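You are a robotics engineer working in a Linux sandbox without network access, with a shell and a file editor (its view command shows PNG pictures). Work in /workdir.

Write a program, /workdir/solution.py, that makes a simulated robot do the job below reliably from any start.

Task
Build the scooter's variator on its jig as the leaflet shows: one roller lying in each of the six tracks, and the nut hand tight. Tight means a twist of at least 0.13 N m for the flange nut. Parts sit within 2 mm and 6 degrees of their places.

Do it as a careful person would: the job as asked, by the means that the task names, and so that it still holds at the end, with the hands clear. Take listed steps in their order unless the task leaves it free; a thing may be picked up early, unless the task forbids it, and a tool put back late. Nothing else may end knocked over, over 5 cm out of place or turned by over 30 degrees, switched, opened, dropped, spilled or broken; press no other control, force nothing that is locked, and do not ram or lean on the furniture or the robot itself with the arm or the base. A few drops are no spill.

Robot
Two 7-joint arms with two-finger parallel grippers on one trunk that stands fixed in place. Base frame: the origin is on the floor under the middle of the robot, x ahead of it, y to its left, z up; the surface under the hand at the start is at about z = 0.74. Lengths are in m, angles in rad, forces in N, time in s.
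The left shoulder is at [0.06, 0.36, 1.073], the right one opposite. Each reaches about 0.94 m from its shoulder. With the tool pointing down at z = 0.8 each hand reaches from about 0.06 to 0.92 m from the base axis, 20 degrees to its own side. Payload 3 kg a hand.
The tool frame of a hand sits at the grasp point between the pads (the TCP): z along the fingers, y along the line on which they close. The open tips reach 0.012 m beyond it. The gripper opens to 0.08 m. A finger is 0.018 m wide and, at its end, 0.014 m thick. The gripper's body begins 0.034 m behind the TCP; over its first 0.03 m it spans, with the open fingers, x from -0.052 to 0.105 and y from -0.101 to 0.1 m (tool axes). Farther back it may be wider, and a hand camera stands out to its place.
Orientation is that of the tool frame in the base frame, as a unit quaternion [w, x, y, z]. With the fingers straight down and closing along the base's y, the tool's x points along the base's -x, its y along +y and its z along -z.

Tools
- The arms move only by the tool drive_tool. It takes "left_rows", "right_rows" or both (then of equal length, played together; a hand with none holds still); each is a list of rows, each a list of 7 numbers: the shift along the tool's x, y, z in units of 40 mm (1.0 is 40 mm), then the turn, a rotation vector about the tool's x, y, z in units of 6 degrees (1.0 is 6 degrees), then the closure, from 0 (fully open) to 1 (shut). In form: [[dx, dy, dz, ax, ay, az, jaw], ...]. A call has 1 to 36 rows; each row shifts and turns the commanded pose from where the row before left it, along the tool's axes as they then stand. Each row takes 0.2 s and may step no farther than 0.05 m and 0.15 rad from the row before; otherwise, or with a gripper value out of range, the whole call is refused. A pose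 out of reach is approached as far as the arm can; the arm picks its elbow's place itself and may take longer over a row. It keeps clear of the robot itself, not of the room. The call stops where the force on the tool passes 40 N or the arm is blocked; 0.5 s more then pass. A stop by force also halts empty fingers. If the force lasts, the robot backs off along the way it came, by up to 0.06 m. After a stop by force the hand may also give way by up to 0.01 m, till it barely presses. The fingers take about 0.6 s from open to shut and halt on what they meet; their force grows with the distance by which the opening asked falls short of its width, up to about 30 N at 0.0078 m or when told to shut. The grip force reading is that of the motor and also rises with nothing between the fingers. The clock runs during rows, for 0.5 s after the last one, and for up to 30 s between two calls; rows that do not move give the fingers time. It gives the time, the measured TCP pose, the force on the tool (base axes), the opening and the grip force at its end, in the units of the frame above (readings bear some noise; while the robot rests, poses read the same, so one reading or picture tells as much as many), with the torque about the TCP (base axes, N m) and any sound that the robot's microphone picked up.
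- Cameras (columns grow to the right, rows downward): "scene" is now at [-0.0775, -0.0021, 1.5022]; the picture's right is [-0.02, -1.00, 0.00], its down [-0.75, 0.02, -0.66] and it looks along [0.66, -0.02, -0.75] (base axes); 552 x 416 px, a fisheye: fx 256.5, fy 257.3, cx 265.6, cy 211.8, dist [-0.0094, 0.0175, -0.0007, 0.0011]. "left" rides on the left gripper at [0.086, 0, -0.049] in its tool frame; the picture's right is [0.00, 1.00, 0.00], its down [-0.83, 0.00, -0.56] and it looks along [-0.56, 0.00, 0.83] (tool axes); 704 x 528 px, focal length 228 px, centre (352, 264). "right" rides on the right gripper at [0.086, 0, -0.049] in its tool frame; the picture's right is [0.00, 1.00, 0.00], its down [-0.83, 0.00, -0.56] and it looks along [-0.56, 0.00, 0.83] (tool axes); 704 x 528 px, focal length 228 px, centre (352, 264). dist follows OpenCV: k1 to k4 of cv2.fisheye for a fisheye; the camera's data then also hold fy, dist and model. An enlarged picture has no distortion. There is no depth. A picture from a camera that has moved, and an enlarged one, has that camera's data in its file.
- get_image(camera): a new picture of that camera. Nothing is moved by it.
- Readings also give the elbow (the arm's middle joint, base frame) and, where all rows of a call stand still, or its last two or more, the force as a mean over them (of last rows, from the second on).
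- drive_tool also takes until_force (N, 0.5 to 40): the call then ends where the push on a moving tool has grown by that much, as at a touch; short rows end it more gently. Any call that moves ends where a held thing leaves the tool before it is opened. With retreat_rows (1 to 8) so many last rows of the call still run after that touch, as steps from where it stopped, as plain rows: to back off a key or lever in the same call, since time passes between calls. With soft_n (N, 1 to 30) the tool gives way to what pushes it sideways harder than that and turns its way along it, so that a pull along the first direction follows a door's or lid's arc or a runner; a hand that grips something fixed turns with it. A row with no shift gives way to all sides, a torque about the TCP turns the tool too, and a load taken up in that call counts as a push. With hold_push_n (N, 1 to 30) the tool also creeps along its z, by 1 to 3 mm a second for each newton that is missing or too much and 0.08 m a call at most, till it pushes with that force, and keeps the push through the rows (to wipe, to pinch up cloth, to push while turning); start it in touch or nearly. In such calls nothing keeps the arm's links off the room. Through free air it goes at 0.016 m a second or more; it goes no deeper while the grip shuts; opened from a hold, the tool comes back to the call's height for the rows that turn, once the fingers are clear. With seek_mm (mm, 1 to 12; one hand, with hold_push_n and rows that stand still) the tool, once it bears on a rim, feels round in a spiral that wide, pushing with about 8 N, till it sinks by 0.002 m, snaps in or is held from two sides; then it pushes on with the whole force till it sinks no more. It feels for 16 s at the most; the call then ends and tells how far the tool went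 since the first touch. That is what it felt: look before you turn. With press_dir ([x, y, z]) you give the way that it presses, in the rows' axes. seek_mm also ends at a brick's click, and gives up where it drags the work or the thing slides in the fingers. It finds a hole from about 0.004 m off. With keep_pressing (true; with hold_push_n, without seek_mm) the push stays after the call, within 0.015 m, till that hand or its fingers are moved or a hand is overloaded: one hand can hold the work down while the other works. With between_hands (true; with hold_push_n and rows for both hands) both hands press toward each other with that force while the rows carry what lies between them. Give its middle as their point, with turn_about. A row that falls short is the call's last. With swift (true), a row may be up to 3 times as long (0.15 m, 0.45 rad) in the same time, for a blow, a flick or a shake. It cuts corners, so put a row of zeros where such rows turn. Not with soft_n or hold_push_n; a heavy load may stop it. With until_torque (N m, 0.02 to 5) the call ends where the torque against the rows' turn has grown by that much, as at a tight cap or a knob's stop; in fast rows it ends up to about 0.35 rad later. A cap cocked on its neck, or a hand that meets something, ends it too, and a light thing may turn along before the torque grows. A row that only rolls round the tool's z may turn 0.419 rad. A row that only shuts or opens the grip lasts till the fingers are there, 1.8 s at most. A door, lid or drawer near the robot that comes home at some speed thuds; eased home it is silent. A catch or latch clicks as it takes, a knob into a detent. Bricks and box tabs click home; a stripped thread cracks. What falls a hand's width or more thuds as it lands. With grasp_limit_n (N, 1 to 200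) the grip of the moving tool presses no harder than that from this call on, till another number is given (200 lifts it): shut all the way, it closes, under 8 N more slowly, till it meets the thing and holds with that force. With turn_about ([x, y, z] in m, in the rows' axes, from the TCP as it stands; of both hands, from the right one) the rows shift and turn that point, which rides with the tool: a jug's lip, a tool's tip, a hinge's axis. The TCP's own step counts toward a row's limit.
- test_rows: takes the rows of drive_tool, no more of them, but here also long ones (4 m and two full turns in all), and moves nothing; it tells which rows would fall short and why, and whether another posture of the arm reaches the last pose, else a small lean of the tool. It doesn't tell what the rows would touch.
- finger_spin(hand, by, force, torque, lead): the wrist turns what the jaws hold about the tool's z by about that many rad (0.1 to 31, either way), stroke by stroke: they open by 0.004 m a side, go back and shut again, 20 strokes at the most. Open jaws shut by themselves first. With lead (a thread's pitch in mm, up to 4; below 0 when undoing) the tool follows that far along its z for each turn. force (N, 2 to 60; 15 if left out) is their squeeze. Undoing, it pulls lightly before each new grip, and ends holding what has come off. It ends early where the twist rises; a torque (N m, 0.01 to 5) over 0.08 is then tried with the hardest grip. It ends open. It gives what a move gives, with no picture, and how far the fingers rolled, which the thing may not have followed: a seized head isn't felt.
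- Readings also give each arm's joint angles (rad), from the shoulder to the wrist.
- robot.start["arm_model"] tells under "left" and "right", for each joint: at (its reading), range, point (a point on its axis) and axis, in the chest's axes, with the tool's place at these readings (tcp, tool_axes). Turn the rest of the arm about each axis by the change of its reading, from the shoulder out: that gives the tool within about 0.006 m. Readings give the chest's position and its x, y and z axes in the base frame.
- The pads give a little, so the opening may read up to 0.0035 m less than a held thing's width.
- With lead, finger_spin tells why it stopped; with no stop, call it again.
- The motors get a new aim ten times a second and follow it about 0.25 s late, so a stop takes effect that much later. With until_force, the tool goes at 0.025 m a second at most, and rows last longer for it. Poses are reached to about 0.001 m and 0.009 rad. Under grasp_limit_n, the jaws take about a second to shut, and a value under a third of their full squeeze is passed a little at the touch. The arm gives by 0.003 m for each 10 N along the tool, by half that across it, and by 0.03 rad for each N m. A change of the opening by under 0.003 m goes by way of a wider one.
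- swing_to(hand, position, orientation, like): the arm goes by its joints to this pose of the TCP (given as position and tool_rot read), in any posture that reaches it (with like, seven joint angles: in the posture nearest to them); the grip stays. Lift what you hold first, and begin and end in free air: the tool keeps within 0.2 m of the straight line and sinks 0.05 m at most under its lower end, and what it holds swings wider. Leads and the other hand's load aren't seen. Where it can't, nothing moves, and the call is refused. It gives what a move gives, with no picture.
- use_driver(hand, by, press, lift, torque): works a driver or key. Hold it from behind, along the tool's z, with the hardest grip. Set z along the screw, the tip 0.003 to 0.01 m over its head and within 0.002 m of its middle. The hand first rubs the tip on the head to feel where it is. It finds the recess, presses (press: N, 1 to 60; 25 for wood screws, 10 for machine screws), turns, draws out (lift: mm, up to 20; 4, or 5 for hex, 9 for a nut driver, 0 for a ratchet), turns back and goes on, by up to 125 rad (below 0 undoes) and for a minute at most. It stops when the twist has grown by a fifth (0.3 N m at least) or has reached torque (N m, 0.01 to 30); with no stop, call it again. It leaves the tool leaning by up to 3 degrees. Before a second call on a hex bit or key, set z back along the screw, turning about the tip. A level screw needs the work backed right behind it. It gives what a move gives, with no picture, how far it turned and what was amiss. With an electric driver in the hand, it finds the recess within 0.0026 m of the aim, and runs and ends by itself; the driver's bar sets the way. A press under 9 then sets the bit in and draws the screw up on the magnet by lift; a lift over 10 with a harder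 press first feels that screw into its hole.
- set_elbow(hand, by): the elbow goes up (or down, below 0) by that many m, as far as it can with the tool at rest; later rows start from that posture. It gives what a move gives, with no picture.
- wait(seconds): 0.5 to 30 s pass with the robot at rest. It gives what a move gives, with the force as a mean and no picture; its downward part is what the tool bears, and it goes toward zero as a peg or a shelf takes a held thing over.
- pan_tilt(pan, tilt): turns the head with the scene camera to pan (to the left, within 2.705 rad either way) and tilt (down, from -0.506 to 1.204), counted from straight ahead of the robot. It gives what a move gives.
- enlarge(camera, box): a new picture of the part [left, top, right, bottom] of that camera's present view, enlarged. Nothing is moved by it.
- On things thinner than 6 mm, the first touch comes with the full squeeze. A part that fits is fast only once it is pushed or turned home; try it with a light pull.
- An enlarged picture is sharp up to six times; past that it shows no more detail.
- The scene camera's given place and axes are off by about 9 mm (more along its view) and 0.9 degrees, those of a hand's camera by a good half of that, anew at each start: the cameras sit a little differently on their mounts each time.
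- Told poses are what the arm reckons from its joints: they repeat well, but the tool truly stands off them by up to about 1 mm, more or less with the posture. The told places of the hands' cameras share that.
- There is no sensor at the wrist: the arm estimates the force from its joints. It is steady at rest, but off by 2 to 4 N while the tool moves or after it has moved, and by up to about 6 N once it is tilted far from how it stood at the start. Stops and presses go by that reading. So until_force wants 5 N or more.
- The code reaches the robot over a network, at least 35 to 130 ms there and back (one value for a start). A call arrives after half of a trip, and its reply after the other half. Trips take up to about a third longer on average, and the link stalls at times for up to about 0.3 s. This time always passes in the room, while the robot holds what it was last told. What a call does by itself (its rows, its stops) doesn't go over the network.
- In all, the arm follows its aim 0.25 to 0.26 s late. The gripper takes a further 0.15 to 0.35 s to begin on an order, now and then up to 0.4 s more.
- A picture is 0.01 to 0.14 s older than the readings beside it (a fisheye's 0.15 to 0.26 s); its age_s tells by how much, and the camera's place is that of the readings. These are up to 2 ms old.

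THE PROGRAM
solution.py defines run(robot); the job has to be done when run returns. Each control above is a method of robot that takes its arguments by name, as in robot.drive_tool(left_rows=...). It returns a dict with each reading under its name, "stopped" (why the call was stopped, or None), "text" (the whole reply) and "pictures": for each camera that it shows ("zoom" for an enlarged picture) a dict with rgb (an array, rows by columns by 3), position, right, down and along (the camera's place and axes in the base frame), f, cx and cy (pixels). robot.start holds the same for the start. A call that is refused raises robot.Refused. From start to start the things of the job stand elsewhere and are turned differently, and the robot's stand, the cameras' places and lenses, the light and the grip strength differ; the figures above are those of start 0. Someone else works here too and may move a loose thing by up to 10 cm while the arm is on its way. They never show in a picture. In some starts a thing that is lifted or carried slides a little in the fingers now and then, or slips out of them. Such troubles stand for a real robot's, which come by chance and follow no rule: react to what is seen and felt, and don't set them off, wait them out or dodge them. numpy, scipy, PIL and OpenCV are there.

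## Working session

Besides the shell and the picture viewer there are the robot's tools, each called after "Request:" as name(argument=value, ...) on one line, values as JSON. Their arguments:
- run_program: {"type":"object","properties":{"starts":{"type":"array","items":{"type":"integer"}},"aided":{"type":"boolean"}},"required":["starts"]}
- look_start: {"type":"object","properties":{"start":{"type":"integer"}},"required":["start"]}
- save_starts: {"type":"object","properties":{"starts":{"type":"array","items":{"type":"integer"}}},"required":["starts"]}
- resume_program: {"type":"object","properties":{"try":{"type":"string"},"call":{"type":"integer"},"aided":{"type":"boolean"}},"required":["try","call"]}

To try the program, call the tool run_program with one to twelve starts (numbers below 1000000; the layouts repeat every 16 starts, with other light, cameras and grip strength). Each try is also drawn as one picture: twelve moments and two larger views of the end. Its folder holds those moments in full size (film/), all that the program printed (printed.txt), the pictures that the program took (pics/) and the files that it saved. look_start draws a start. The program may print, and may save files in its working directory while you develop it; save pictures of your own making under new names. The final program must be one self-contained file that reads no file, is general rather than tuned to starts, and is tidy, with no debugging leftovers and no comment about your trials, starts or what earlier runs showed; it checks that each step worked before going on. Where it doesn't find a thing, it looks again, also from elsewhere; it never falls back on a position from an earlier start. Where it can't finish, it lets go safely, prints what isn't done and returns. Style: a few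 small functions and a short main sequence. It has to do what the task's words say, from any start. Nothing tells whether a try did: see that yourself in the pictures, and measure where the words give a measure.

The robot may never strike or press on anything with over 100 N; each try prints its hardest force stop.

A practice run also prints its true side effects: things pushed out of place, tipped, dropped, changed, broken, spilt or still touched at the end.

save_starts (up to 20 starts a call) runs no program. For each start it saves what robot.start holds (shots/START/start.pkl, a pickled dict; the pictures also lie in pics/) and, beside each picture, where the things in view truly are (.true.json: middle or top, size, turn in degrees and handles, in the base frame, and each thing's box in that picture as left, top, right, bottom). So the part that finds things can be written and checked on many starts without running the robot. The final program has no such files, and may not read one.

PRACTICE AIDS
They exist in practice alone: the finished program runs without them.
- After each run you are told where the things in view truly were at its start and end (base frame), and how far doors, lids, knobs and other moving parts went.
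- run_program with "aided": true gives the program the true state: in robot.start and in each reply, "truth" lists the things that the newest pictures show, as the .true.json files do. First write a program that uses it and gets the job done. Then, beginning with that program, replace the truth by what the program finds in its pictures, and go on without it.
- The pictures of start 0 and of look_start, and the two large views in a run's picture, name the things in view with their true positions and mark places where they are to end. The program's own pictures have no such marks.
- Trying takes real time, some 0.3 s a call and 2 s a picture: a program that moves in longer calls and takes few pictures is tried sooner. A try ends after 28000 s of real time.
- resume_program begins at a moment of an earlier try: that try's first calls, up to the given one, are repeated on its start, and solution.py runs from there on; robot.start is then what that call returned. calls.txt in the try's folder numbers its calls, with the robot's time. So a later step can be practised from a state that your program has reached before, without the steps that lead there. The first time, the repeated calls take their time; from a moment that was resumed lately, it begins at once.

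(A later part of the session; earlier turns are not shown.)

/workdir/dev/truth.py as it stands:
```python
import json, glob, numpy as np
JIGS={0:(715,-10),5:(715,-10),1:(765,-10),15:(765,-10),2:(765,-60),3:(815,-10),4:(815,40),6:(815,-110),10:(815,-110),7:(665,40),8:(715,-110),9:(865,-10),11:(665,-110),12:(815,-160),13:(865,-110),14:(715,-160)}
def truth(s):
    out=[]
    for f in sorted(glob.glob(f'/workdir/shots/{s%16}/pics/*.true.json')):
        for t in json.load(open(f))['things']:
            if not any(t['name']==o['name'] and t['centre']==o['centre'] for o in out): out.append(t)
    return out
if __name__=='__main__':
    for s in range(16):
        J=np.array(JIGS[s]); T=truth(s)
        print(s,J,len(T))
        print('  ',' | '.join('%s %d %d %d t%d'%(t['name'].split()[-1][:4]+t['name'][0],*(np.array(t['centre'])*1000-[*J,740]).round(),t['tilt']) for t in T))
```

```bash
cd /workdir; cat src/7_job.py src/8_main.py
```

```text
# ------------------------------------------------------------------- looking

def go(bench, hand, goal, **options):
    """Takes a hand to a pose, with the other one out of the way."""
    for other in bench.hands:
        if other is not hand:
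            park(bench, other)
    hand.travel(goal, bench.blocks(), **options)


def park(bench, hand):
    if norm((hand.aim - hand.home)[:3, 3]) > 20:
        hand.travel(hand.home, bench.blocks())


def find_jig(bench, hand):
    for x, y in itertools.product((600, 480), (-100, 100, -300)):
        go(bench, hand, shift((x, y, 1050)) @ attitude(0))
        view = hand.look(np.array([x + 100, y, TABLE]), 500)
        for pixel in itertools.islice(view.patches(RED, 190, 0.15, lambda points: points[..., 0] < 1200), 3):
            point = view.on_level(pixel, TABLE + 14) - Z * 14
            guesses = [shift(point) @ turn(Z * yaw) for yaw in range(-60, 61, 5)]
            score, T = locate(hand.look(point, 150), JIG, guesses, 50, (9, 9, 9, 1, 1, 4))
            if score > 0.6:
                return shift(T[:3, 3] * (1, 1, 0) + Z * TABLE) @ turn(Z * bearing(T[:3, 0]))
    raise Mishap("the jig is not to be seen")


def calibrate(bench, hand):
    """Finds how a hand's camera sits from views of the jig; gives the jig's pose as that hand has it."""
    point, slack = apply(bench.jig, Z * 40), (9, 9, 9, 2, 2, 2)
    views, seen = [], []
    for yaw, tip, distance in ((-170, 25, 220), (-110, 0, 200), (-50, 15, 260), (90, 10, 200), (30, -20, 200),
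                               (0, 0, 200)):
        go(bench, hand, hand.facing(point, distance, bearing(point - hand.shoulder) + hand.sign * yaw, tip), land=False)
        view = hand.look(point - Z * 20, 105)
        _, T = locate(view, JIG, [bench.jig @ turn(Z * a) for a in (-2, 0, 2)], 25, slack)
        score, T = refine(view, JIG, T, slack)
        if score > 0.6:
            views.append(view)
            seen.append(T)
    if len(views) < 4:
        raise Mishap(f"the {hand.side} camera does not see the jig well")
    hand.white = np.percentile(views[-1].colours(apply(seen[-1], LABEL)), 75, axis=0)
    hand.mount, jig, _ = fit_mount(views, seen, bench.jig)
    return jig


def scan(bench, hand, y, tip=0.0):
    """Looks anew at a strip of the table, y to the left of the jig."""
    point = apply(bench.jig, (-40, y, 0))
    hand.set_gap(80, move=False)
    go(bench, hand, hand.facing(point, 320, 0, tip), land=False)
    if 200 < abs(y) < 350:
        bench.find_board(hand.look(apply(bench.jig, (-75, 275 * hand.sign, 0)), 220), hand.sign)
    bench.forget(point, 75, Y)
    for x in (-140, 10):
        bench.find_parts(hand.look(apply(bench.jig, (x, y, 0)), 125))


def survey(bench):
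    """Finds the jig, sets both hands by it, and finds the parts."""
    bench.set_jig(find_jig(bench, bench.hands[0]))
    for hand in bench.hands:
        jig = calibrate(bench, hand)
        if hand is bench.hands[0]:
            bench.set_jig(raised(jig, TABLE - jig[2, 3]))
        hand.aim = shift((bench.jig - jig)[:3, 3]) @ hand.aim
        hand.offset = hand.offset + (bench.jig - jig)[:3, 3]
        for y in (225, 75, 375, 525):
            scan(bench, hand, y * hand.sign)


def find(bench, shape):
    """The loose parts of a shape; looks for one, from other places too, if none is known."""
    last = bench.last_place[1] - bench.jig[1, 3]
    strips = sorted(range(-525, 526, 150), key=lambda y: abs(y - last))
    for y, tip in [(last, 10)] + [(y, 20) for y in strips] + [(y * 6 / 7, -10) for y in strips] + [(None, None)]:
        parts = [part for part in bench.loose if part.shape is shape]
        if parts:
            return [part for part in parts if bench.on_work(part.middle)] or parts
        if y is not None:
            scan(bench, bench.hands[int(y > 0)], y, tip)
    raise Mishap(f"no {shape.name} is to be seen")


def inspect(bench, plan):
    """The part of a plan, as the hand sees it from close by."""
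    hand, part = plan.hand, plan.part
    if bench.on_work(part.middle):
        return part
    go(bench, hand, plan.start @ plan.grip.tool @ shift(-Z * 60), land=False)
    bench.forget(part.middle, part.shape.radius + 3)
    bench.last_place = part.middle
    for radius in (part.shape.radius + 25, 130):
        bench.find_parts(hand.look(part.middle, radius))
        near = [other for other in bench.loose if other.shape is part.shape and norm(other.middle - part.middle) < 15]
        if near:
            return near[0]
    return None


def regard(hand):
    """Corrects the pose of the part in a hand by a picture."""
    shape, held = hand.load.shape, hand.load.pose
    view = hand.look(apply(hand.pose, hand.load.middle), 1.3 * max(shape.radius, shape.height / 2) + 6)
    guesses = [view.tool @ held @ turn(Z * a) for a in ((0, -15, 15, 30) if shape is NUT else (0,))]
    score, T = locate(view, shape, guesses, 5, (2, 2, 2, 3, 3, 3))
    if score > 0.35:
        seen = Part(shape, inv(view.tool) @ T)
        ray = seen.middle - hand.mount[:3, 3]
        doubt = (seen.middle - hand.load.middle)[0] * (shape is ROLLER)  # the fingers hide its distance
        hand.load = Part(shape, shift(-doubt * ray / ray[0]) @ seen.pose)
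    return score > 0.35


def view_work(bench, hand, from_above=False):
    """A picture of the work, from the robot's side or from above."""
    point = apply(bench.jig, Z * 72)
    yaw = bearing(point - hand.shoulder)
    attitudes = [attitude(yaw + hand.sign * spin, tip) for spin, tip in ((0, 30), (-90, 25), (-170, 12))]
    go(bench, hand, hand.viewing(point + Z * 160, attitudes) if from_above else hand.facing(point, 160, yaw), land=False)
    view = hand.look(point, 52)
    bench.refit(view)
    return view


def check_work(bench, hand, shape):
    """Looks which parts of a shape sit in their places; tells whether they are more than before."""
    before = bench.missing(shape)
    hand.set_gap(45, move=False)
    view = view_work(bench, hand, from_above=shape is ROLLER)
    bench.forget(bench.jig[:3, 3], 43)
    if shape is ROLLER:
        for seat in bench.seats(shape):
            bench.check_track(view, seat)
    else:
        for seat in bench.free_seats(shape):
            bench.check_seat(view, shape, seat)
    if shape in (ROLLER, BUSH, WASHER, NUT) and bench.missing(shape) >= before:
        bench.find_stray(view, shape)
    return bench.missing(shape) < before


# ------------------------------------------------------------------ handling

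NUDGES = np.vstack([np.zeros(3)] + [polar(radius, first + np.array([0, 180, 90, 270]))
                                    for radius, first in ((1.0, 0), (1.5, 45), (2.2, 0))])


def pick(bench, plan):
    hand, shape, tool = plan.hand, plan.part.shape, plan.start @ plan.grip.tool
    up = unit(Z - tool[:3, 1] * tool[2, 1])
    flat = shape.height < 3 and apply(plan.grip.tool, FINGER)[:, 2].min() > 0
    hand.set_gap(plan.grip.width + OPENING, move=False)
    go(bench, hand, shift(35 * up) @ tool)
    bench.forget(plan.part.middle, shape.radius + 3)
    if hand.feel(raised(tool, -2 * flat), 5) > 2 + 2 * flat:
        raise Mishap(f"something is in the way of the fingers at the {shape.name}")
    hand.set_gap(0)
    if not 0.65 * plan.grip.width < hand.gap < plan.grip.width + 4.5:
        hand.set_gap(plan.grip.width + OPENING)
        raise Mishap(f"the fingers missed the {shape.name}")
    hand.load = Part(shape, shift((inv(hand.pose) @ tool)[:3, 3] * (1, 0, 1)) @ inv(plan.grip.tool))
    hand.move(shift(20 * up) @ hand.aim, 8)


def let_go(hand, wider=OPENING):
    hand.load = None
    hand.set_gap(hand.gap + wider)
    hand.play(hand.path(hand.aim, raised(hand.aim, 45), 20))
    hand.aim = hand.pose if hand.misses(hand.aim) else hand.aim


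def carry(bench, hand, pose):
    """Brings the part in a hand to a pose, and looks how it is held; tells whether it was seen."""
    go(bench, hand, pose @ inv(hand.load.pose))
    return regard(hand)


def lower(hand, goal, short, seek=False):
    """Lowers the part in a hand till it is less than some way short of a pose, trying a little to
    each side where it is caught. Gives the shift by which it went down."""
    for nudge in apply(turn(Z * (bearing(hand.aim[:3, 1]) - 90)), NUDGES[:5] if seek else NUDGES):
        tool = shift(nudge) @ goal @ inv(hand.load.pose)
        hand.move(raised(tool, max(hand.aim[2, 3] - tool[2, 3], 0)))
        if hand.feel(tool) > short and seek:
            hand.press([hand.aim] * 2, 10, seek_mm=2.5)
        if hand.pose[2, 3] - tool[2, 3] < short:
            return nudge
        hand.move(raised(hand.aim, hand.pose[2, 3] + 4 - hand.aim[2, 3]), 8)
        regard(hand)
    raise Mishap(f"the {hand.load.shape.name} does not go down")


def set_down(bench, hand, pose):
    """Sets the part in a hand on the table."""
    shape = hand.load.shape
    carry(bench, hand, raised(pose, 25))
    hand.feel(raised(pose, -1) @ inv(hand.load.pose))
    let_go(hand)
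    bench.sightings.append(bench.settled(shape, pose))


def put_away(bench, hand):
    """Sets the part in a hand on a free spot, tilted as it is."""
    shape, pose = hand.load.shape, hand.aim @ hand.load.pose
    spot = free_spot(bench, hand.load)
    places = [(0, shape.resting(spot, angle_between(pose[:3, 2], Z), yaw)) for yaw in range(0, 360, 15)]
    grip = Grip(inv(hand.load.pose), hand.gap, 0)
    costs, poses = best_holds(hand, shape, [grip], places, bench.blocks())
    lift = spot[2] + 0.5 - apply(pose, shape.corners)[:, 2].min()
    set_down(bench, hand, poses[0] if costs[0] < np.inf else placed(pose, (*spot[:2], pose[2, 3] + lift)))


def drag(bench, part, goals):
    """Presses the shut fingertips on top of a part that is hemmed in, and draws it into the open."""
    bench.forget(part.middle, 1)
    cost, hand, tool, way = plan_drag(bench, part, goals)
    if cost == np.inf:
        raise Mishap(f"there is no way to take hold of the {part.shape.name}")
    bench.last_place = part.middle + way
    hand.set_gap(0, move=False)
    go(bench, hand, raised(tool, 25))
    hand.feel(raised(tool, -1), 3, 6)
    hand.press(hand.path(hand.aim, shift(way) @ hand.aim, 2), 4)
    hand.move(raised(hand.aim, 40), 15)


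def fetch(bench, shape, goals):
    """Picks up a part so that it can be brought to a goal, by way of the table if need be."""
    for _ in range(7):
        parts = find(bench, shape)
        plan = choose(bench, parts, goals)
        if not plan:
            drag(bench, parts[0], goals)
            continue
        plan.hand.set_gap(plan.grip.width + OPENING, move=False)
        part = inspect(bench, plan)
        holds = pick_plans(bench, [plan.hand], part) if part else []
        if part and plan.stopover:
            plan = complete(bench, holds + pinch_plans(bench, [plan.hand], part), [(0, plan.goal)])
            if plan:
                pick(bench, plan)
                set_down(bench, plan.hand, plan.goal)
        elif plan := complete(bench, holds, goals):
            pick(bench, plan)
            return plan
    raise Mishap(f"the {shape.name} could not be brought into a good grip")


def turn_sheave(bench, angle):
    """Turns the sheave on the shaft by one of its pins, or by the bush on it."""
    sheave, = bench.fitted(SHEAVE)
    arc = [sheave.pose @ turn(Z * a) for a in np.linspace(0, angle, int(abs(angle) / 6) + 3)]
    blocks = [TABLE_TOP] + bench.furniture + sheave.blocks[:3] + sum((p.blocks for p in bench.fitted(PLATE)), [])
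    options = []
    for hand, seat in itertools.product(bench.hands, ON_SHEAVE[BUSH]):
        shape, knob = (PIN, seat[:3, 3] * (1, 1, 0)) if bench.is_free(BUSH, sheave.pose @ seat) else (BUSH, seat[:3, 3])
        grips = [grip._replace(tool=T @ grip.tool) for grip in GRIPS[shape] for T in PIN.likenesses]
        tools = np.array([shift(apply(T, knob)) for T in arc])[:, None] @ np.array([grip.tool for grip in grips])
        costs = hold_costs(hand, tools[[0, len(arc) // 2, -1]], grips[0].width, blocks).max(axis=0)
        costs += [grip.cost + (hand is not bench.hands[0]) for grip in grips] + bench.whim(len(grips))
        options.append((costs.min(), hand, list(tools[:, costs.argmin()]), grips[0].width))
    cost, hand, tools, width = min(options, key=lambda option: option[0])
    if cost == np.inf:
        raise Mishap("no pin of the sheave is within reach")
    hand.set_gap(width + OPENING, move=False)
    go(bench, hand, raised(tools[0], 25))
    if hand.feel(tools[0]) > 2:
        raise Mishap("something is in the way of the fingers at the sheave")
    hand.set_gap(width - 3.5)
    hand.follow(tools[1:])
    let_go(hand)
    bench.move_built(sheave, arc[-1], ROTOR)
    view_work(bench, hand, from_above=True)


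# ------------------------------------------------------------------ building

def bring_seat_near(bench, shape):
    """Turns the sheave while all its free seats are much harder to reach than they could be."""
    grips = [grip for grip in GRIPS[shape] if (grip.width == 13 if shape is ROLLER else grip.cost < 0.4)]
    for _ in range(3):
        sheave, angles = bench.fitted(SHEAVE)[0], np.arange(-180, 180, 15)
        first, *others = [inv(sheave.pose) @ seat for seat in bench.free_seats(shape)]
        costs = []
        for T in [sheave.pose @ turn(Z * a) for a in angles]:
            blocks = [block for part in bench.built if part is not sheave for block in part.blocks[:2]
                      if part.shape not in ON_SHEAVE] + Part(SHEAVE, T).blocks + bench.furniture
            costs.append(min(best_holds(hand, shape, grips, releases(shape, T @ first), blocks)[0].min()
                             for hand in bench.hands))
        here = [0] + [bearing(apply(seat, shape.middle)) - bearing(apply(first, shape.middle)) for seat in others]
        if not np.interp(here, angles, np.minimum(costs, 99), period=360).min() > min(costs) + 3:
            return
        turns = wrap(angles[np.array(costs) < min(costs) + 1.2, None] - here).ravel()
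        turn_sheave(bench, np.clip(min(turns, key=abs), -60, 60))


def square_sheave(bench):
    """Turns the sheave, and the plate with it, as the leaflet shows them."""
    for _ in range(3):
        error = wrap(SHEAVE_YAW - bearing((inv(bench.jig) @ bench.fitted(PLATE)[0].pose)[:3, 0]), 120)
        if abs(error) < 2:
            return
        turn_sheave(bench, error)


def lay_roller(bench, plan):
    """Lowers a roller into its track, and lets go only once it is between the track's walls."""
    hand, over = plan.hand, inv(bench.fitted(SHEAVE)[0].pose) @ plan.goal
    carry(bench, hand, raised(plan.goal, 22))
    if norm(hand.load.middle - apply(inv(plan.grip.tool), ROLLER.middle)) > 2.5:
        raise Mishap("the roller has shifted in the fingers")
    for side in (0, 0.9, -0.9, 0, 1.7, -1.7):
        bench.refit(hand.look(apply(bench.jig, Z * 72), 52))
        tool = bench.fitted(SHEAVE)[0].pose @ over @ shift(Z * side) @ plan.grip.tool
        hand.move(raised(tool, 14))
        if hand.feel(tool, 2.5) < 1.6:
            return let_go(hand, 4)
        hand.move(raised(tool, 22), 15)
    raise Mishap("the roller does not go into its track")


def plug_bush(bench, plan):
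    """Slides a bush onto its pin, and then, taking the pin along, into the plate's hole."""
    hand, goal = plan.hand, plan.goal
    holes = apply(bench.fitted(PLATE)[0].pose, PINS)
    hole = holes[norm(holes - goal[:3, 3], axis=1).argmin()]
    if not carry(bench, hand, raised(goal, 17.5)):
        raise Mishap("the guide bush has shifted in the fingers")
    nudge = lower(hand, raised(goal, 7), 2.5)
    lower(hand, placed(goal, (*(hole + nudge)[:2], goal[2, 3] - 2)), 2.8, seek=True)
    let_go(hand)


def slide_on_shaft(bench, plan):
    hand, goal = plan.hand, plan.goal
    if not carry(bench, hand, raised(goal, TABLE + SHAFT_TIP + 4.5 - goal[2, 3])):
        raise Mishap(f"the {hand.load.shape.name} has shifted in the fingers")
    lower(hand, goal, 2.5)
    let_go(hand)


def build_in(bench, shape):
    """Brings one part of a shape into its place."""
    if bench.setbacks and check_work(bench, bench.hands[0], shape):
        return
    if shape in ON_SHEAVE and not any(bench.on_work(part.middle) for part in bench.loose):
        bring_seat_near(bench, shape)
    if shape is WASHER:
        square_sheave(bench)
    plan = fetch(bench, shape, [place for seat in bench.free_seats(shape) for place in releases(shape, seat)])
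    {ROLLER: lay_roller, BUSH: plug_bush}.get(shape, slide_on_shaft)(bench, plan)
    if not check_work(bench, plan.hand, shape):
        raise Mishap(f"the {shape.name} does not sit in its place")


def see_nut(bench, hand):
    """The height and the yaw of the nut on the shaft, corrected by a picture."""
    nut, = bench.fitted(NUT)
    view = bench.screened(hand.look(nut.middle, 26), NUT)
    guesses = [raised(T, z) for T in spun(nut.pose, 60, 20) for z in (0, -2.5, 2.5)]
    score, T = max((refine(view, NUT, T, (0.3, 0.3, 2, 1, 1, 10)) for T in guesses), key=lambda fit: fit[0])
    T = T if score > 0.35 else nut.pose
    return T[2, 3] - TABLE, bearing(T[:3, 0])


def plan_strokes(bench):
    """The hand, the grip, and the range of the nut's yaw (from, to) through which they can best turn it."""
    yaws, nut = np.arange(0, 720, 10), bench.fitted(NUT)[0]
    grips = [grip for grip in GRIPS[NUT] if grip.width == 19 and grip.cost < 2]
    poses = np.array([bench.on_shaft(NUT_SEAT, yaw) for yaw in yaws])
    options = []
    for hand in bench.hands:
        costs = hold_costs(hand, poses[:, None] @ np.array([grip.tool for grip in grips]), 21, bench.blocks(nut))
        for span, first in itertools.product((7, 13, 19), range(36)):
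            worst = costs[first:first + span + 1].max(axis=0) + [grip.cost for grip in grips]
            options.append((worst.min() + 30 / span, hand, grips[worst.argmin()], yaws[first + span], yaws[first]))
    cost, *best = min(options, key=lambda option: option[0])
    if cost == np.inf:
        raise Mishap("the nut is out of reach")
    return best


def tighten(bench):
    """Turns the nut down, stroke by stroke, till it resists enough to force the jaws apart."""
    hand, grip, most, least = plan_strokes(bench)

    def tools(height, start, end, step, pitch=0.0):
        return [bench.on_shaft(height + pitch * (yaw - start) / 360, yaw) @ grip.tool
                for yaw in np.linspace(start, end, int(abs(end - start) / step) + 2)]

    hand.set_gap(28, move=False)
    go(bench, hand, bench.on_shaft(SEATS[NUT] + 20, most - 30) @ grip.tool)
    yaw = most - 30
    for stroke in range(70):
        last = yaw
        if stroke % 3 == 0:
            height, yaw = see_nut(bench, hand)
        yaw = most - (most - yaw) % 60
        hand.set_gap(28, move=False)
        hand.play([hand.aim] + tools(height if stroke else SEATS[NUT] + 20, last, yaw, 24), 0.6, swift=True)
        if not stroke and hand.feel(bench.on_shaft(height, yaw) @ grip.tool) > 3:
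            raise Mishap("something is in the way of the fingers at the nut")
        hand.set_gap(0)
        gap = hand.gap
        while yaw > least:
            end = max(least, yaw - (25 if height < NUT_SEAT + 1.5 else 360))
            stop = hand.play(tools(height - 0.7 * (height > 98), yaw, end, 14, 1.5), until_torque=0.45, swift=True)
            reached = end + wrap(bearing((hand.pose @ inv(grip.tool))[:3, 0]) - end)
            height, yaw = height - 1.5 * (yaw - reached) / 360, reached if stop else end
            if hand.gap > gap + 0.6 and height < NUT_SEAT + 1.5:
                return let_go(hand)
            if stop:
                break
        bench.move_built(bench.fitted(NUT)[0], bench.on_shaft(height, yaw))
    raise Mishap("the nut does not get tight")


# ------------------------------------------------------------------- the job

def clear_hands(bench):
    """Sets down what the hands hold, and gets them clear of the table."""
    for hand in bench.hands:
        hand.aim = hand.pose
        if hand.tangled:
            hand.untangle()
        if hand.load:
            put_away(bench, hand)
        elif hand.pose[2, 3] < TABLE + 160:
            bench.last_place = hand.pose[:3, 3]
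            let_go(hand)


def recover(bench):
    """Clears the hands after a mishap, and looks at the table where it happened."""
    clear_hands(bench)
    if bench.jig is not None and (bench.built or bench.sightings):
        y = bench.last_place[1] - bench.jig[1, 3]
        scan(bench, bench.hands[int(y > 0)], y, 10)


def persist(bench, step, *arguments):
    """Does a step, and tries it again after a mishap."""
    for bench.setbacks in range(min(8, bench.patience)):
        try:
            if bench.setbacks:
                recover(bench)
            return step(bench, *arguments)
        except Mishap as mishap:
            bench.patience -= 1
            print(f"Setback: {mishap}.")
    raise Mishap("too many setbacks")


def run(robot):
    bench = Bench([Hand(robot, "right"), Hand(robot, "left")])
    try:
        persist(bench, survey)
        for shape in ORDER:
            while bench.missing(shape):
                persist(bench, build_in, shape)
        persist(bench, tighten)
    except Mishap:
        missing = [f"{shape.name} ({bench.missing(shape)})" for shape in ORDER if bench.missing(shape)]
        print(f"Not done: the nut is not tight; parts not built in: {', '.join(missing) or 'none'}.")
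    for step in [clear_hands] + [functools.partial(park, hand=hand) for hand in bench.hands]:
        with contextlib.suppress(Mishap):
            step(bench)
```

```bash
cd /workdir; cat dev/devlog.py dev/mk.sh dev/ed.py dev/t_plan.py; ls runs | tail -30
```

```text
# ---- dev logging
import pickle, time, sys, traceback
np.set_printoptions(precision=2,suppress=True,linewidth=200)
_LOG=[]; _TXT=[]; _T=[0.0]; _CALL=[0]; _EV=[]
def _fmt(a): return '%.2f'%a if isinstance(a,(float,np.floating)) else str(a)
def note(*a): _TXT.append('%6.1f c%-4d '%(_T[0],_CALL[0])+' '.join(map(_fmt,a)))
def _pose(T): return '%s ax%s yaw %.1f'%(T[:3,3],T[:3,2],bearing(T[:3,0]))
_look=Hand.look
def _logged(self,point,radius):
    v=_look(self,point,radius)
    _LOG.append(dict(rgb=cv2.imencode('.png',v.rgb)[1],f=v.focal,cx=v.centre[0]+.5,cy=v.centre[1]+.5,tool=v.tool,mount=self.mount,white=self.white,gap=v.gap,side=self.side,point=np.array(point),time=self.reading['time'],fits=[],by=sys._getframe(1).f_code.co_name))
    v.index=len(_LOG)-1; note('  look',v.index,self.side,_LOG[-1]['by'],np.array(point),radius)
    return v
Hand.look=_logged
_play=Hand.play
def _played(self,poses,trust=0.0,**o):
    n=len(self.rows(poses,3 if o.get('swift') else 1)); r='RAISED'
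    try:
        r=_play(self,poses,trust,**o); return r
    finally:
        _T[0]=self.reading['time']
        f=sys._getframe(1); who=[]
        while len(who)<3 and f: who+=[f.f_code.co_name] if f.f_code.co_name not in ('follow','_w','go') else []; f=f.f_back
        extra=[l for l in self.reading['text'].split('\n') if 'sound' in l.lower() or 'microphone' in l.lower() or 'heard' in l.lower()]
        note('   ',self.side[0],'<'.join(who),n,self.pose[:3,3].round(1),'err',(self.pose-poses[-1])[:3,3],'%.1f'%norm(turn_vector(self.pose@inv(poses[-1]))),'gap %.1f'%self.gap,'F',np.round(self.read('wrist_force'),1),'Mz %.2f'%self.read('wrist_torque')[2],'st %.2f'%self.strain(self.pose),'q',*np.degrees(self.read('joint angles')).round().astype(int)[[2,4,5,6]],'m%.0f'%self.posture(self.pose)[3],('STOP '+r) if r else '',extra or '')
_call=Hand.call
def _called(self,control,**k):
    _CALL[0]+=1; return _call(self,control,**k)
Hand.call=_called
Hand.play=_played
def _wrap(name,after):
    f=globals()[name]
    def _w(*a,**k):
        t=time.process_time(); r=f(*a,**k); after(sys._getframe(1).f_code.co_name,a,r,time.process_time()-t); return r
    globals()[name]=_w
def _fit(by,a,r,t):
    f=sys._getframe(2); chain=[]
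    while f and len(chain)<3: chain+=[f.f_code.co_name] if f.f_code.co_name not in ('_w','<listcomp>','<genexpr>') else []; f=f.f_back
    if chain[0] in ('recognise','locate') or (chain[0]=='see_nut' and r[0]<.45): return
    note('  fit',chain[0],a[0].index,a[1].name,r[0],_pose(r[1])); _LOG[a[0].index]['fits'].append((a[1].name,r[0],r[1]))
_wrap('locate',_fit); _wrap('refine',_fit)
_regard=regard
def regard(hand):
    b=hand.load; r=_regard(hand); a=hand.load
    note('  held',r,a.middle,'change',a.middle-b.middle,turn_vector(a.pose@inv(b.pose))); return r
_wrap('check_work',lambda by,a,r,t:note('CHECK',a[2].name,r,'missing',a[0].missing(a[2]),[((p.middle-a[0].jig[:3,3]).round(1).tolist(),round(float(p.score),2)) for p in a[0].fitted(a[2])],'strays',[(p.shape.name,p.middle.round(1).tolist()) for p in a[0].loose if a[0].on_work(p.middle)]))
_wrap('see_nut',lambda by,a,r,t:note('NUT',*r))
_wrap('lower',lambda by,a,r,t:(note('LOWERED',r),r.any() and _EV.append('nudge-'+a[0].load.shape.name.split()[-1])))
_wrap('bring_seat_near',lambda by,a,r,t:note('bring cpu',t))
_wrap('fit_mount',lambda by,a,r,t:note('mount',(inv(LENS)@r[0])[:3,3],turn_vector(inv(LENS)@r[0]),'jig',_pose(r[1]),r[2]))
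_wrap('scan',lambda by,a,r,t:note('scan',a[2],'cpu',t,[(p.shape.name.split()[-1],round(float(p.score),2),*p.middle.round().astype(int).tolist()) for p in a[0].loose if abs(p.middle[1]-a[0].jig[1,3]-a[2])<90]))
_wrap('inspect',lambda by,a,r,t:note('inspect',*((r.shape.name,r.score,_pose(r.pose),'moved',r.middle-a[1].part.middle) if r else ('NOT FOUND',))))
def _lean(T): return 'lean %.0f tip %.0f'%(angle_between(T[:3,2],-Z),np.degrees(np.arcsin(T[2,0])))
_pick=pick
def pick(bench,p):
    note('PICK',p.part.shape.name,p.hand.side,'cost',p.cost,'w',p.grip.width,_lean(p.start@p.grip.tool),'->',_lean(p.goal@p.grip.tool),'goal',_pose(p.goal),'held',apply(inv(p.grip.tool),p.part.shape.middle),'gz %.1f'%(apply(p.goal,p.part.shape.middle)[2]-TABLE)); _pick(bench,p)
_wrap('choose',lambda by,a,r,t:(note('CHOOSE cpu',t,r and (r.hand.side,round(r.cost,1),r.part.middle,r.stopover)),r and r.stopover and _EV.append('stage-'+r.part.shape.name.split()[-1])))
_wrap('plan_drag',lambda by,a,r,t:(note('DRAG',t,r[0],r[3]),_EV.append('drag')))
_wrap('turn_sheave',lambda by,a,r,t:(note('TURNED',a[1],'now',bearing(a[0].fitted(SHEAVE)[0].pose[:3,0])),_EV.append('turn')))
_print=print
def print(*a): note('PRINT',*a); _EV.append('[%.0f %s]'%(_T[0],' '.join(map(str,a))[:110]))
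_run=run
def run(robot):
    t0=time.time()
    try: (body if 'body' in globals() else _run)(robot)
    except Exception: note(traceback.format_exc()); _EV.append(traceback.format_exc()[-400:])
    finally:
        pickle.dump(_LOG,open('views.pkl','wb')); open('log.txt','w').write('\n'.join(_TXT)+'\n')
        _print('sim %.0f real %.0f cpu %.0f'%(_T[0],time.time()-t0,time.process_time()),*_EV)
#!/bin/bash
cd /workdir; cat src/[1-8]_*.py dev/devlog.py "$@" > solution.py; python3 -m py_compile solution.py; date
def sub(f,a,b):
    f='/workdir/src/'+f if not f.startswith('/') else f
    s=open(f).read(); assert s.count(a)==1,(f,s.count(a),a); open(f,'w').write(s.replace(a,b))
def cut(f,a,b,new):
    f='/workdir/src/'+f if not f.startswith('/') else f
    s=open(f).read(); i=s.index(a); j=s.index(b,i) if b else len(s); open(f,'w').write(s[:i]+new+s[j:])
import sys; sys.path.insert(0,'/workdir/dev')
import time; t0=time.time()
from util import *
from truth import *
from multiprocessing import Pool
print('import',time.time()-t0,{k.name:len(v) for k,v in GRIPS.items()})
class R: start={f'{s}_{k}':v for s in ('left','right') for k,v in (('position',[.4,0,1]),('tool_rot',[0,0,1,0]))}
def lean(T): return '%.0f/%.0f'%(angle_between(T[:3,2],-Z),np.degrees(np.arcsin(T[2,0])))
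def scene(s):
    f=f'/tmp/scene{s}.pkl'
    B=Bench([Hand(R,'right'),Hand(R,'left')]); names={x.name:x for x in list(ORDER)+[BOARD]}
    try: J,bo,si=pickle.load(open(f,'rb'))
    except Exception:
        V,J=tiles(s); J=raised(J['right'],740-J['right'][2,3]); B.set_jig(J)
        wide=[v for v in V if 1/v.scale(v.info['point'])>0.7]
        for v in wide: B.find_board(v,1 if v.info['side']=='left' else -1)
        rc=B.recognise; B.recognise=lambda v,*a:(lambda p:(p.score>.66 and p.shape.period==120 and B.sightings.append(p),p)[1])(rc(v,*a))
        for v in V:
            if v not in wide: B.find_parts(v)
        bo={k:p.pose for k,p in B.boards.items()}; si=[(p.shape.name,p.pose,p.score) for p in B.loose]; pickle.dump((J,bo,si),open(f,'wb'))
    B.set_jig(J); B.boards={k:Part(BOARD,T) for k,T in bo.items()}; B.sightings=[Part(names[n],T,sc) for n,T,sc in si]
    return B
def fake_turn(B,angle):
    sh,=B.fitted(SHEAVE); B.move_built(sh,sh.pose@turn(Z*angle),ROTOR); B.log.append('T%.0f'%angle)
import util; util.turn_sheave=fake_turn
def one(s):
    B=scene(s); out=['== %d'%s]; B.log=[]
    for shape in [x for x in ORDER for _ in range(ORDER[x])]:
        t0=time.process_time(); line=shape.name.split()[-1][:4]; B.log=[]
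        if shape in ON_SHEAVE: bring_seat_near(B,shape); line+=''.join(B.log)
        t1=time.process_time()-t0
        goals=[g for seat in B.free_seats(shape) for g in releases(shape,seat)]
        p=None
        for k in range(4):
            parts=[p for p in B.loose if p.shape is shape]
            if not parts: line+=' none'; break
            p=choose(B,parts,goals)
            if not p: line+=' NO PLAN'; B.forget(parts[0].middle,1); break
            line+=' %s%.0f %s>%s'%(p.hand.side[0],p.cost,lean(p.start@p.grip.tool),lean(p.goal@p.grip.tool))+' PINCH'*bool(p.grip.cost==0 and p.grip.width==2*shape.radius+1)
            B.forget(p.part.middle,1)
            if not p.stopover: break
            line+=' STAGE(t%.0f)'%angle_between(p.goal[:3,2],Z); B.sightings.append(B.settled(shape,p.goal))
        g=p.goal if p else goals[0][1]
        seat=min(B.free_seats(shape),key=lambda T:norm(apply(T,shape.middle)-apply(g,shape.middle)))
        if shape is ROLLER: line+=" up%.1f"%(apply(g,shape.middle)-apply(seat,shape.middle))[2]+(" g%.1f,%.1f"%tuple(apply(inv(p.grip.tool),shape.middle)[[0,2]]) if p else "")
        if shape is SHEAVE: seat=placed(g,seat[:3,3])
        B.built.append(Part(shape,seat)); t=time.process_time()-t0; out+=[line+(' %.0f/%.0fs'%(t1,t) if t>4 else '')]*bool(not p or p.cost>8 or k>0 or shape is ROLLER or B.log)
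    h,g,m,l=plan_strokes(B); out.append('strokes %s %d..%d tip %.0f'%(h.side,m,l,np.degrees(np.arcsin(g.tool[2,0]))))
    return ' | '.join(out)
if __name__=='__main__':
    for o in Pool(2).imap(one,[int(a) for a in sys.argv[1:]] or range(16)): print(o,flush=True)
017_start7
018_start32
018_start39
018_start40
018_start41
018_start44
018_start47
019_start32
020_start32
021_start47
022_start39
023_start32
024_start47
025_start39
026_start39
027_start39
028_start100
028_start101
028_start102
028_start103
028_start104
028_start106
028_start107
028_start111
028_start96
028_start97
028_start98
028_start99
029_start101
030_start101
```

```bash
cd /workdir; grep -n "" runs/028_start99/log.txt | tail -70 | cut -c1-230
```

```text
728: 864.0 c399    look 100 right scan [674.99 -10.01 740.  ] 125
729: 864.0 c400    look 101 right scan [824.99  -9.82 740.  ] 125
730: 864.0 c400  scan -0.19 cpu 0.30 [('nut', 0.57, 653, -31, 747)]
731: 866.9 c401      r travel<view_work<check_work 7 [764.2 -22.1 903.8] err [0.25 0.25 0.16] 0.1 gap 44.9 F [-3.4  2.2  2.4] Mz 0.06 st 0.63 q 5 -4 67 2 m1  
732: 866.9 c402    look 102 right view_work [814.99  -9.65 812.  ] 52
733: 866.9 c402    fit refit 102 ramp plate 0.76 [815.72  -9.92 816.37] ax[-0.  0.  1.] yaw -58.4
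734: 866.9 c402    fit check_seat 102 flange nut 0.15 [813.75 -11.1  838.63] ax[-0.01  0.01  1.  ] yaw 89.6
735: 866.9 c402    fit find_stray 102 flange nut 0.61 [816.02  -8.84 833.44] ax[ 0.08  0.08 -0.99] yaw 120.1
736: 866.9 c402    fit find_stray 102 flange nut 0.18 [780.36  -5.51 827.87] ax[-0.51 -0.74  0.44] yaw -141.4
737: 866.9 c402    fit find_stray 102 flange nut 0.22 [780.54  10.88 829.66] ax[-0.48  0.86  0.15] yaw 110.7
738: 866.9 c402    fit find_stray 102 flange nut 0.23 [815.34 -43.79 831.56] ax[ 0.8  -0.59 -0.08] yaw 162.5
739: 866.9 c402    fit find_stray 102 flange nut 0.33 [783.2  -52.82 829.14] ax[0.57 0.56 0.6 ] yaw 44.0
740: 866.9 c402    fit find_stray 102 flange nut 0.37 [821.31  20.11 831.13] ax[ 0.49 -0.87  0.02] yaw -68.5
741: 866.9 c402    fit find_stray 102 flange nut 0.34 [846.31 -10.4  824.18] ax[0.61 0.01 0.79] yaw 1.3
742: 866.9 c402  CHECK flange nut False missing 1 [] strays [('flange nut', [816.5, -8.3, 826.5])]
743: 866.9 c402  CHOOSE cpu 0.24 None
744: 866.9 c402  DRAG 0.00 inf None
745: 866.9 c402  PRINT Setback: there is no way to take hold of the flange nut.
746: 873.1 c403      r travel<scan<recover 7 [714.3  -0.2 978.7] err [-0.18  0.13  0.2 ] 0.2 gap 79.9 F [0.2 0.1 2.9] Mz 0.08 st 0.79 q 3 2 85 28 m27  
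747: 873.1 c404    look 103 right scan [674.99 -10.01 740.  ] 125
748: 873.1 c405    look 104 right scan [824.99  -9.82 740.  ] 125
749: 873.1 c405  scan -0.19 cpu 0.33 [('nut', 0.57, 653, -31, 747)]
750: 876.1 c406      r travel<view_work<check_work 7 [763.6 -22.6 903. ] err [-0.35 -0.25 -0.64] 0.2 gap 44.9 F [-2.1  0.4  3.7] Mz 0.08 st 0.62 q 5 -4 67 2 m1  
751: 876.1 c407    look 105 right view_work [814.99  -9.65 812.  ] 52
752: 876.1 c407    fit refit 105 ramp plate 0.76 [815.7   -9.92 816.35] ax[-0.  0.  1.] yaw -58.4
753: 876.1 c407    fit check_seat 105 flange nut 0.13 [814.1   -9.9  841.45] ax[ 0.01 -0.01  1.  ] yaw 94.6
754: 876.1 c407    fit find_stray 105 flange nut 0.59 [816.42  -8.83 833.14] ax[ 0.1   0.06 -0.99] yaw 0.5
755: 876.1 c407    fit find_stray 105 flange nut 0.19 [780.64  -9.87 824.9 ] ax[-0.47  0.08  0.88] yaw 159.3
756: 876.1 c407    fit find_stray 105 flange nut 0.19 [786.07  15.5  829.55] ax[-0.28  0.95  0.11] yaw 114.5
757: 876.1 c407    fit find_stray 105 flange nut 0.23 [815.68 -37.11 828.58] ax[ 0.31 -0.92  0.22] yaw -90.6
758: 876.1 c407    fit find_stray 105 flange nut 0.40 [823.4   21.18 831.7 ] ax[ 0.47 -0.88 -0.01] yaw 32.6
759: 876.1 c407    fit find_stray 105 flange nut 0.21 [785.63 -46.35 830.39] ax[ 0.77  0.64 -0.  ] yaw 137.4
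760: 876.1 c407    fit find_stray 105 flange nut 0.44 [858.87 -10.2  828.69] ax[-0.65 -0.56  0.51] yaw -128.3
761: 876.1 c407  CHECK flange nut False missing 1 [] strays []
762: 876.1 c407  CHOOSE cpu 0.12 ('left', np.float64(4.7), array([653.1 , -31.15, 747.01]), False)
763: 884.9 c408      r travel<park<inspect 22 [ 398.9 -479.6  999. ] err [-1.1   0.4  -1.05] 0.4 gap 44.9 F [-2.7  1.6  1.7] Mz 0.13 st 0.73 q -16 -10 50 -12 m-20  
764: 890.7 c409      l travel<inspect<fetch 26 [637.9 -46.5 815.9] err [-0.71  0.   -0.23] 0.3 gap 25.8 F [-1.7 -0.3  0.1] Mz -0.23 st 0.03 q 41 -63 63 -62 m-77  
765: 890.7 c410    look 106 left inspect [653.1  -31.15 747.01] 36.50
766: 890.7 c410  inspect flange nut 0.59 [652.78 -31.38 740.24] ax[ 0. -0.  1.] yaw 44.8 moved [-0.32 -0.24  0.22]
767: 890.7 c410  PICK flange nut left cost 5.31 w 19 lean 20 tip 20 -> lean 20 tip 20 goal [814.99  -9.65 838.  ] ax[0. 0. 1.] yaw 167.1 held [-1.71  0.   12.2 ] gz 105.0
768: 898.9 c411      l travel<pick<pick 36 [654.1 -29.8 793.9] err [-0.51 -0.22 -0.36] 0.3 gap 25.8 F [-0.4 -3.1  0.3] Mz -0.23 st 0.00 q 33 -12 54 78 m60  
769: 900.9 c412      l feel<pick<pick 7 [654.3 -30.  759. ] err [-0.29 -0.45 -0.26] 0.2 gap 25.8 F [-2.4 -1.3 -1. ] Mz -0.06 st 0.00 q 32 -12 52 77 m59  
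770: 902.2 c413      l set_gap<pick<pick 1 [654.4 -29.9 759.1] err [-0.19 -0.35 -0.16] 0.3 gap 18.4 F [-0.5 -2.2 -2.2] Mz -0.18 st 0.00 q 32 -12 53 77 m59  
771: 903.7 c414      l move<pick<pick 4 [654.9 -29.4 779.9] err [0.3  0.17 0.64] 0.3 gap 18.4 F [ 0.1 -3.4 -1.4] Mz -0.24 st 0.00 q 32 -11 54 77 m60  
772: 905.9 c415      l travel<carry<slide_on_shaft 48 [660.9 -29.3 820.4] err [-151.93  -20.18  -47.47] 130.8 gap 0.0 F [ 0.9 -2.5 -0.7] Mz -0.24 st 0.00 q 35 -14 56 70 m52 STOP RAISED 
773: 905.9 c415  PRINT Setback: the flange nut has slipped out of the fingers.
774: 907.2 c416      l set_gap<let_go<clear_hands 1 [661.  -29.3 820.6] err [0.1 0.  0.2] 0.0 gap 8.2 F [ 0.7 -3.2 -1.5] Mz -0.24 st 0.00 q 35 -14 56 70 m52  
775: 908.7 c417      l let_go<clear_hands<recover 4 [660.7 -29.3 865. ] err [-0.2  0.  -0.4] 0.2 gap 8.2 F [-1.2 -2.7 -2.8] Mz -0.23 st 0.00 q 36 -12 59 70 m53  
776: 913.7 c418      l travel<park<scan 22 [398.9 479.4 999.6] err [-1.07 -0.64 -0.37] 0.3 gap 8.2 F [-0.9 -0.2 -1.9] Mz -0.17 st 0.72 q 26 17 52 -32 m-19  
777: 918.8 c419      r travel<scan<recover 20 [714.  -20.2 977.5] err [-0.51 -0.38 -1.  ] 0.2 gap 79.9 F [-2.7  1.9  2.2] Mz 0.22 st 0.61 q 6 0 83 27 m25  
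778: 918.8 c420    look 107 right scan [675.01 -29.51 740.  ] 125
779: 918.8 c421    look 108 right scan [825.01 -29.32 740.  ] 125
780: 918.8 c421  scan -19.69 cpu 0.46 [('nut', 0.58, 660, -23, 747)]
781: 922.0 c422      r travel<view_work<check_work 7 [763.5 -22.3 903.3] err [-0.45  0.05 -0.34] 0.1 gap 44.9 F [-1.4  1.3  0.8] Mz 0.15 st 0.62 q 7 -7 67 3 m1  
782: 922.0 c423    look 109 right view_work [814.99  -9.65 812.  ] 52
783: 922.0 c423    fit refit 109 ramp plate 0.77 [815.62  -9.83 816.28] ax[-0.  0.  1.] yaw -58.4
784: 922.0 c423    fit check_seat 109 flange nut 0.13 [814.12  -9.93 841.3 ] ax[ 0.01 -0.01  1.  ] yaw 92.8
785: 922.0 c423    fit find_stray 109 flange nut 0.60 [816.25  -8.79 833.14] ax[ 0.09  0.06 -0.99] yaw 43.7
786: 922.0 c423    fit find_stray 109 flange nut 0.21 [780.51  -9.67 825.07] ax[-0.47  0.04  0.88] yaw -158.4
787: 922.0 c423    fit find_stray 109 flange nut 0.21 [785.95   3.66 830.1 ] ax[-0.69  0.72  0.01] yaw 117.5
788: 922.0 c423    fit find_stray 109 flange nut 0.21 [815.18 -43.71 831.46] ax[ 0.8  -0.59 -0.07] yaw 97.9
789: 922.0 c423    fit find_stray 109 flange nut 0.21 [785.5  -46.2  830.38] ax[ 0.77  0.64 -0.  ] yaw -135.2
790: 922.0 c423    fit find_stray 109 flange nut 0.40 [823.42  21.36 831.56] ax[ 0.47 -0.88 -0.01] yaw 31.3
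791: 922.0 c423    fit find_stray 109 flange nut 0.40 [845.36  -6.3  824.19] ax[0.58 0.12 0.81] yaw 22.5
792: 922.0 c423  CHECK flange nut False missing 1 [] strays [('flange nut', [816.9, -8.4, 826.2])]
793: 922.0 c423  CHOOSE cpu 0.25 None
794: 922.0 c423  DRAG 0.00 inf None
795: 922.0 c423  PRINT Setback: there is no way to take hold of the flange nut.
796: 922.0 c423  PRINT Not done: the nut is not tight; parts not built in: flange nut (1).
797: 930.8 c424      r travel<park<run 22 [ 401.1 -480.7 1000.8] err [ 1.1  -0.7   0.75] 0.2 gap 44.9 F [-1.4  2.4  0.8] Mz 0.05 st 0.69 q -11 -6 50 -14 m-20  
```

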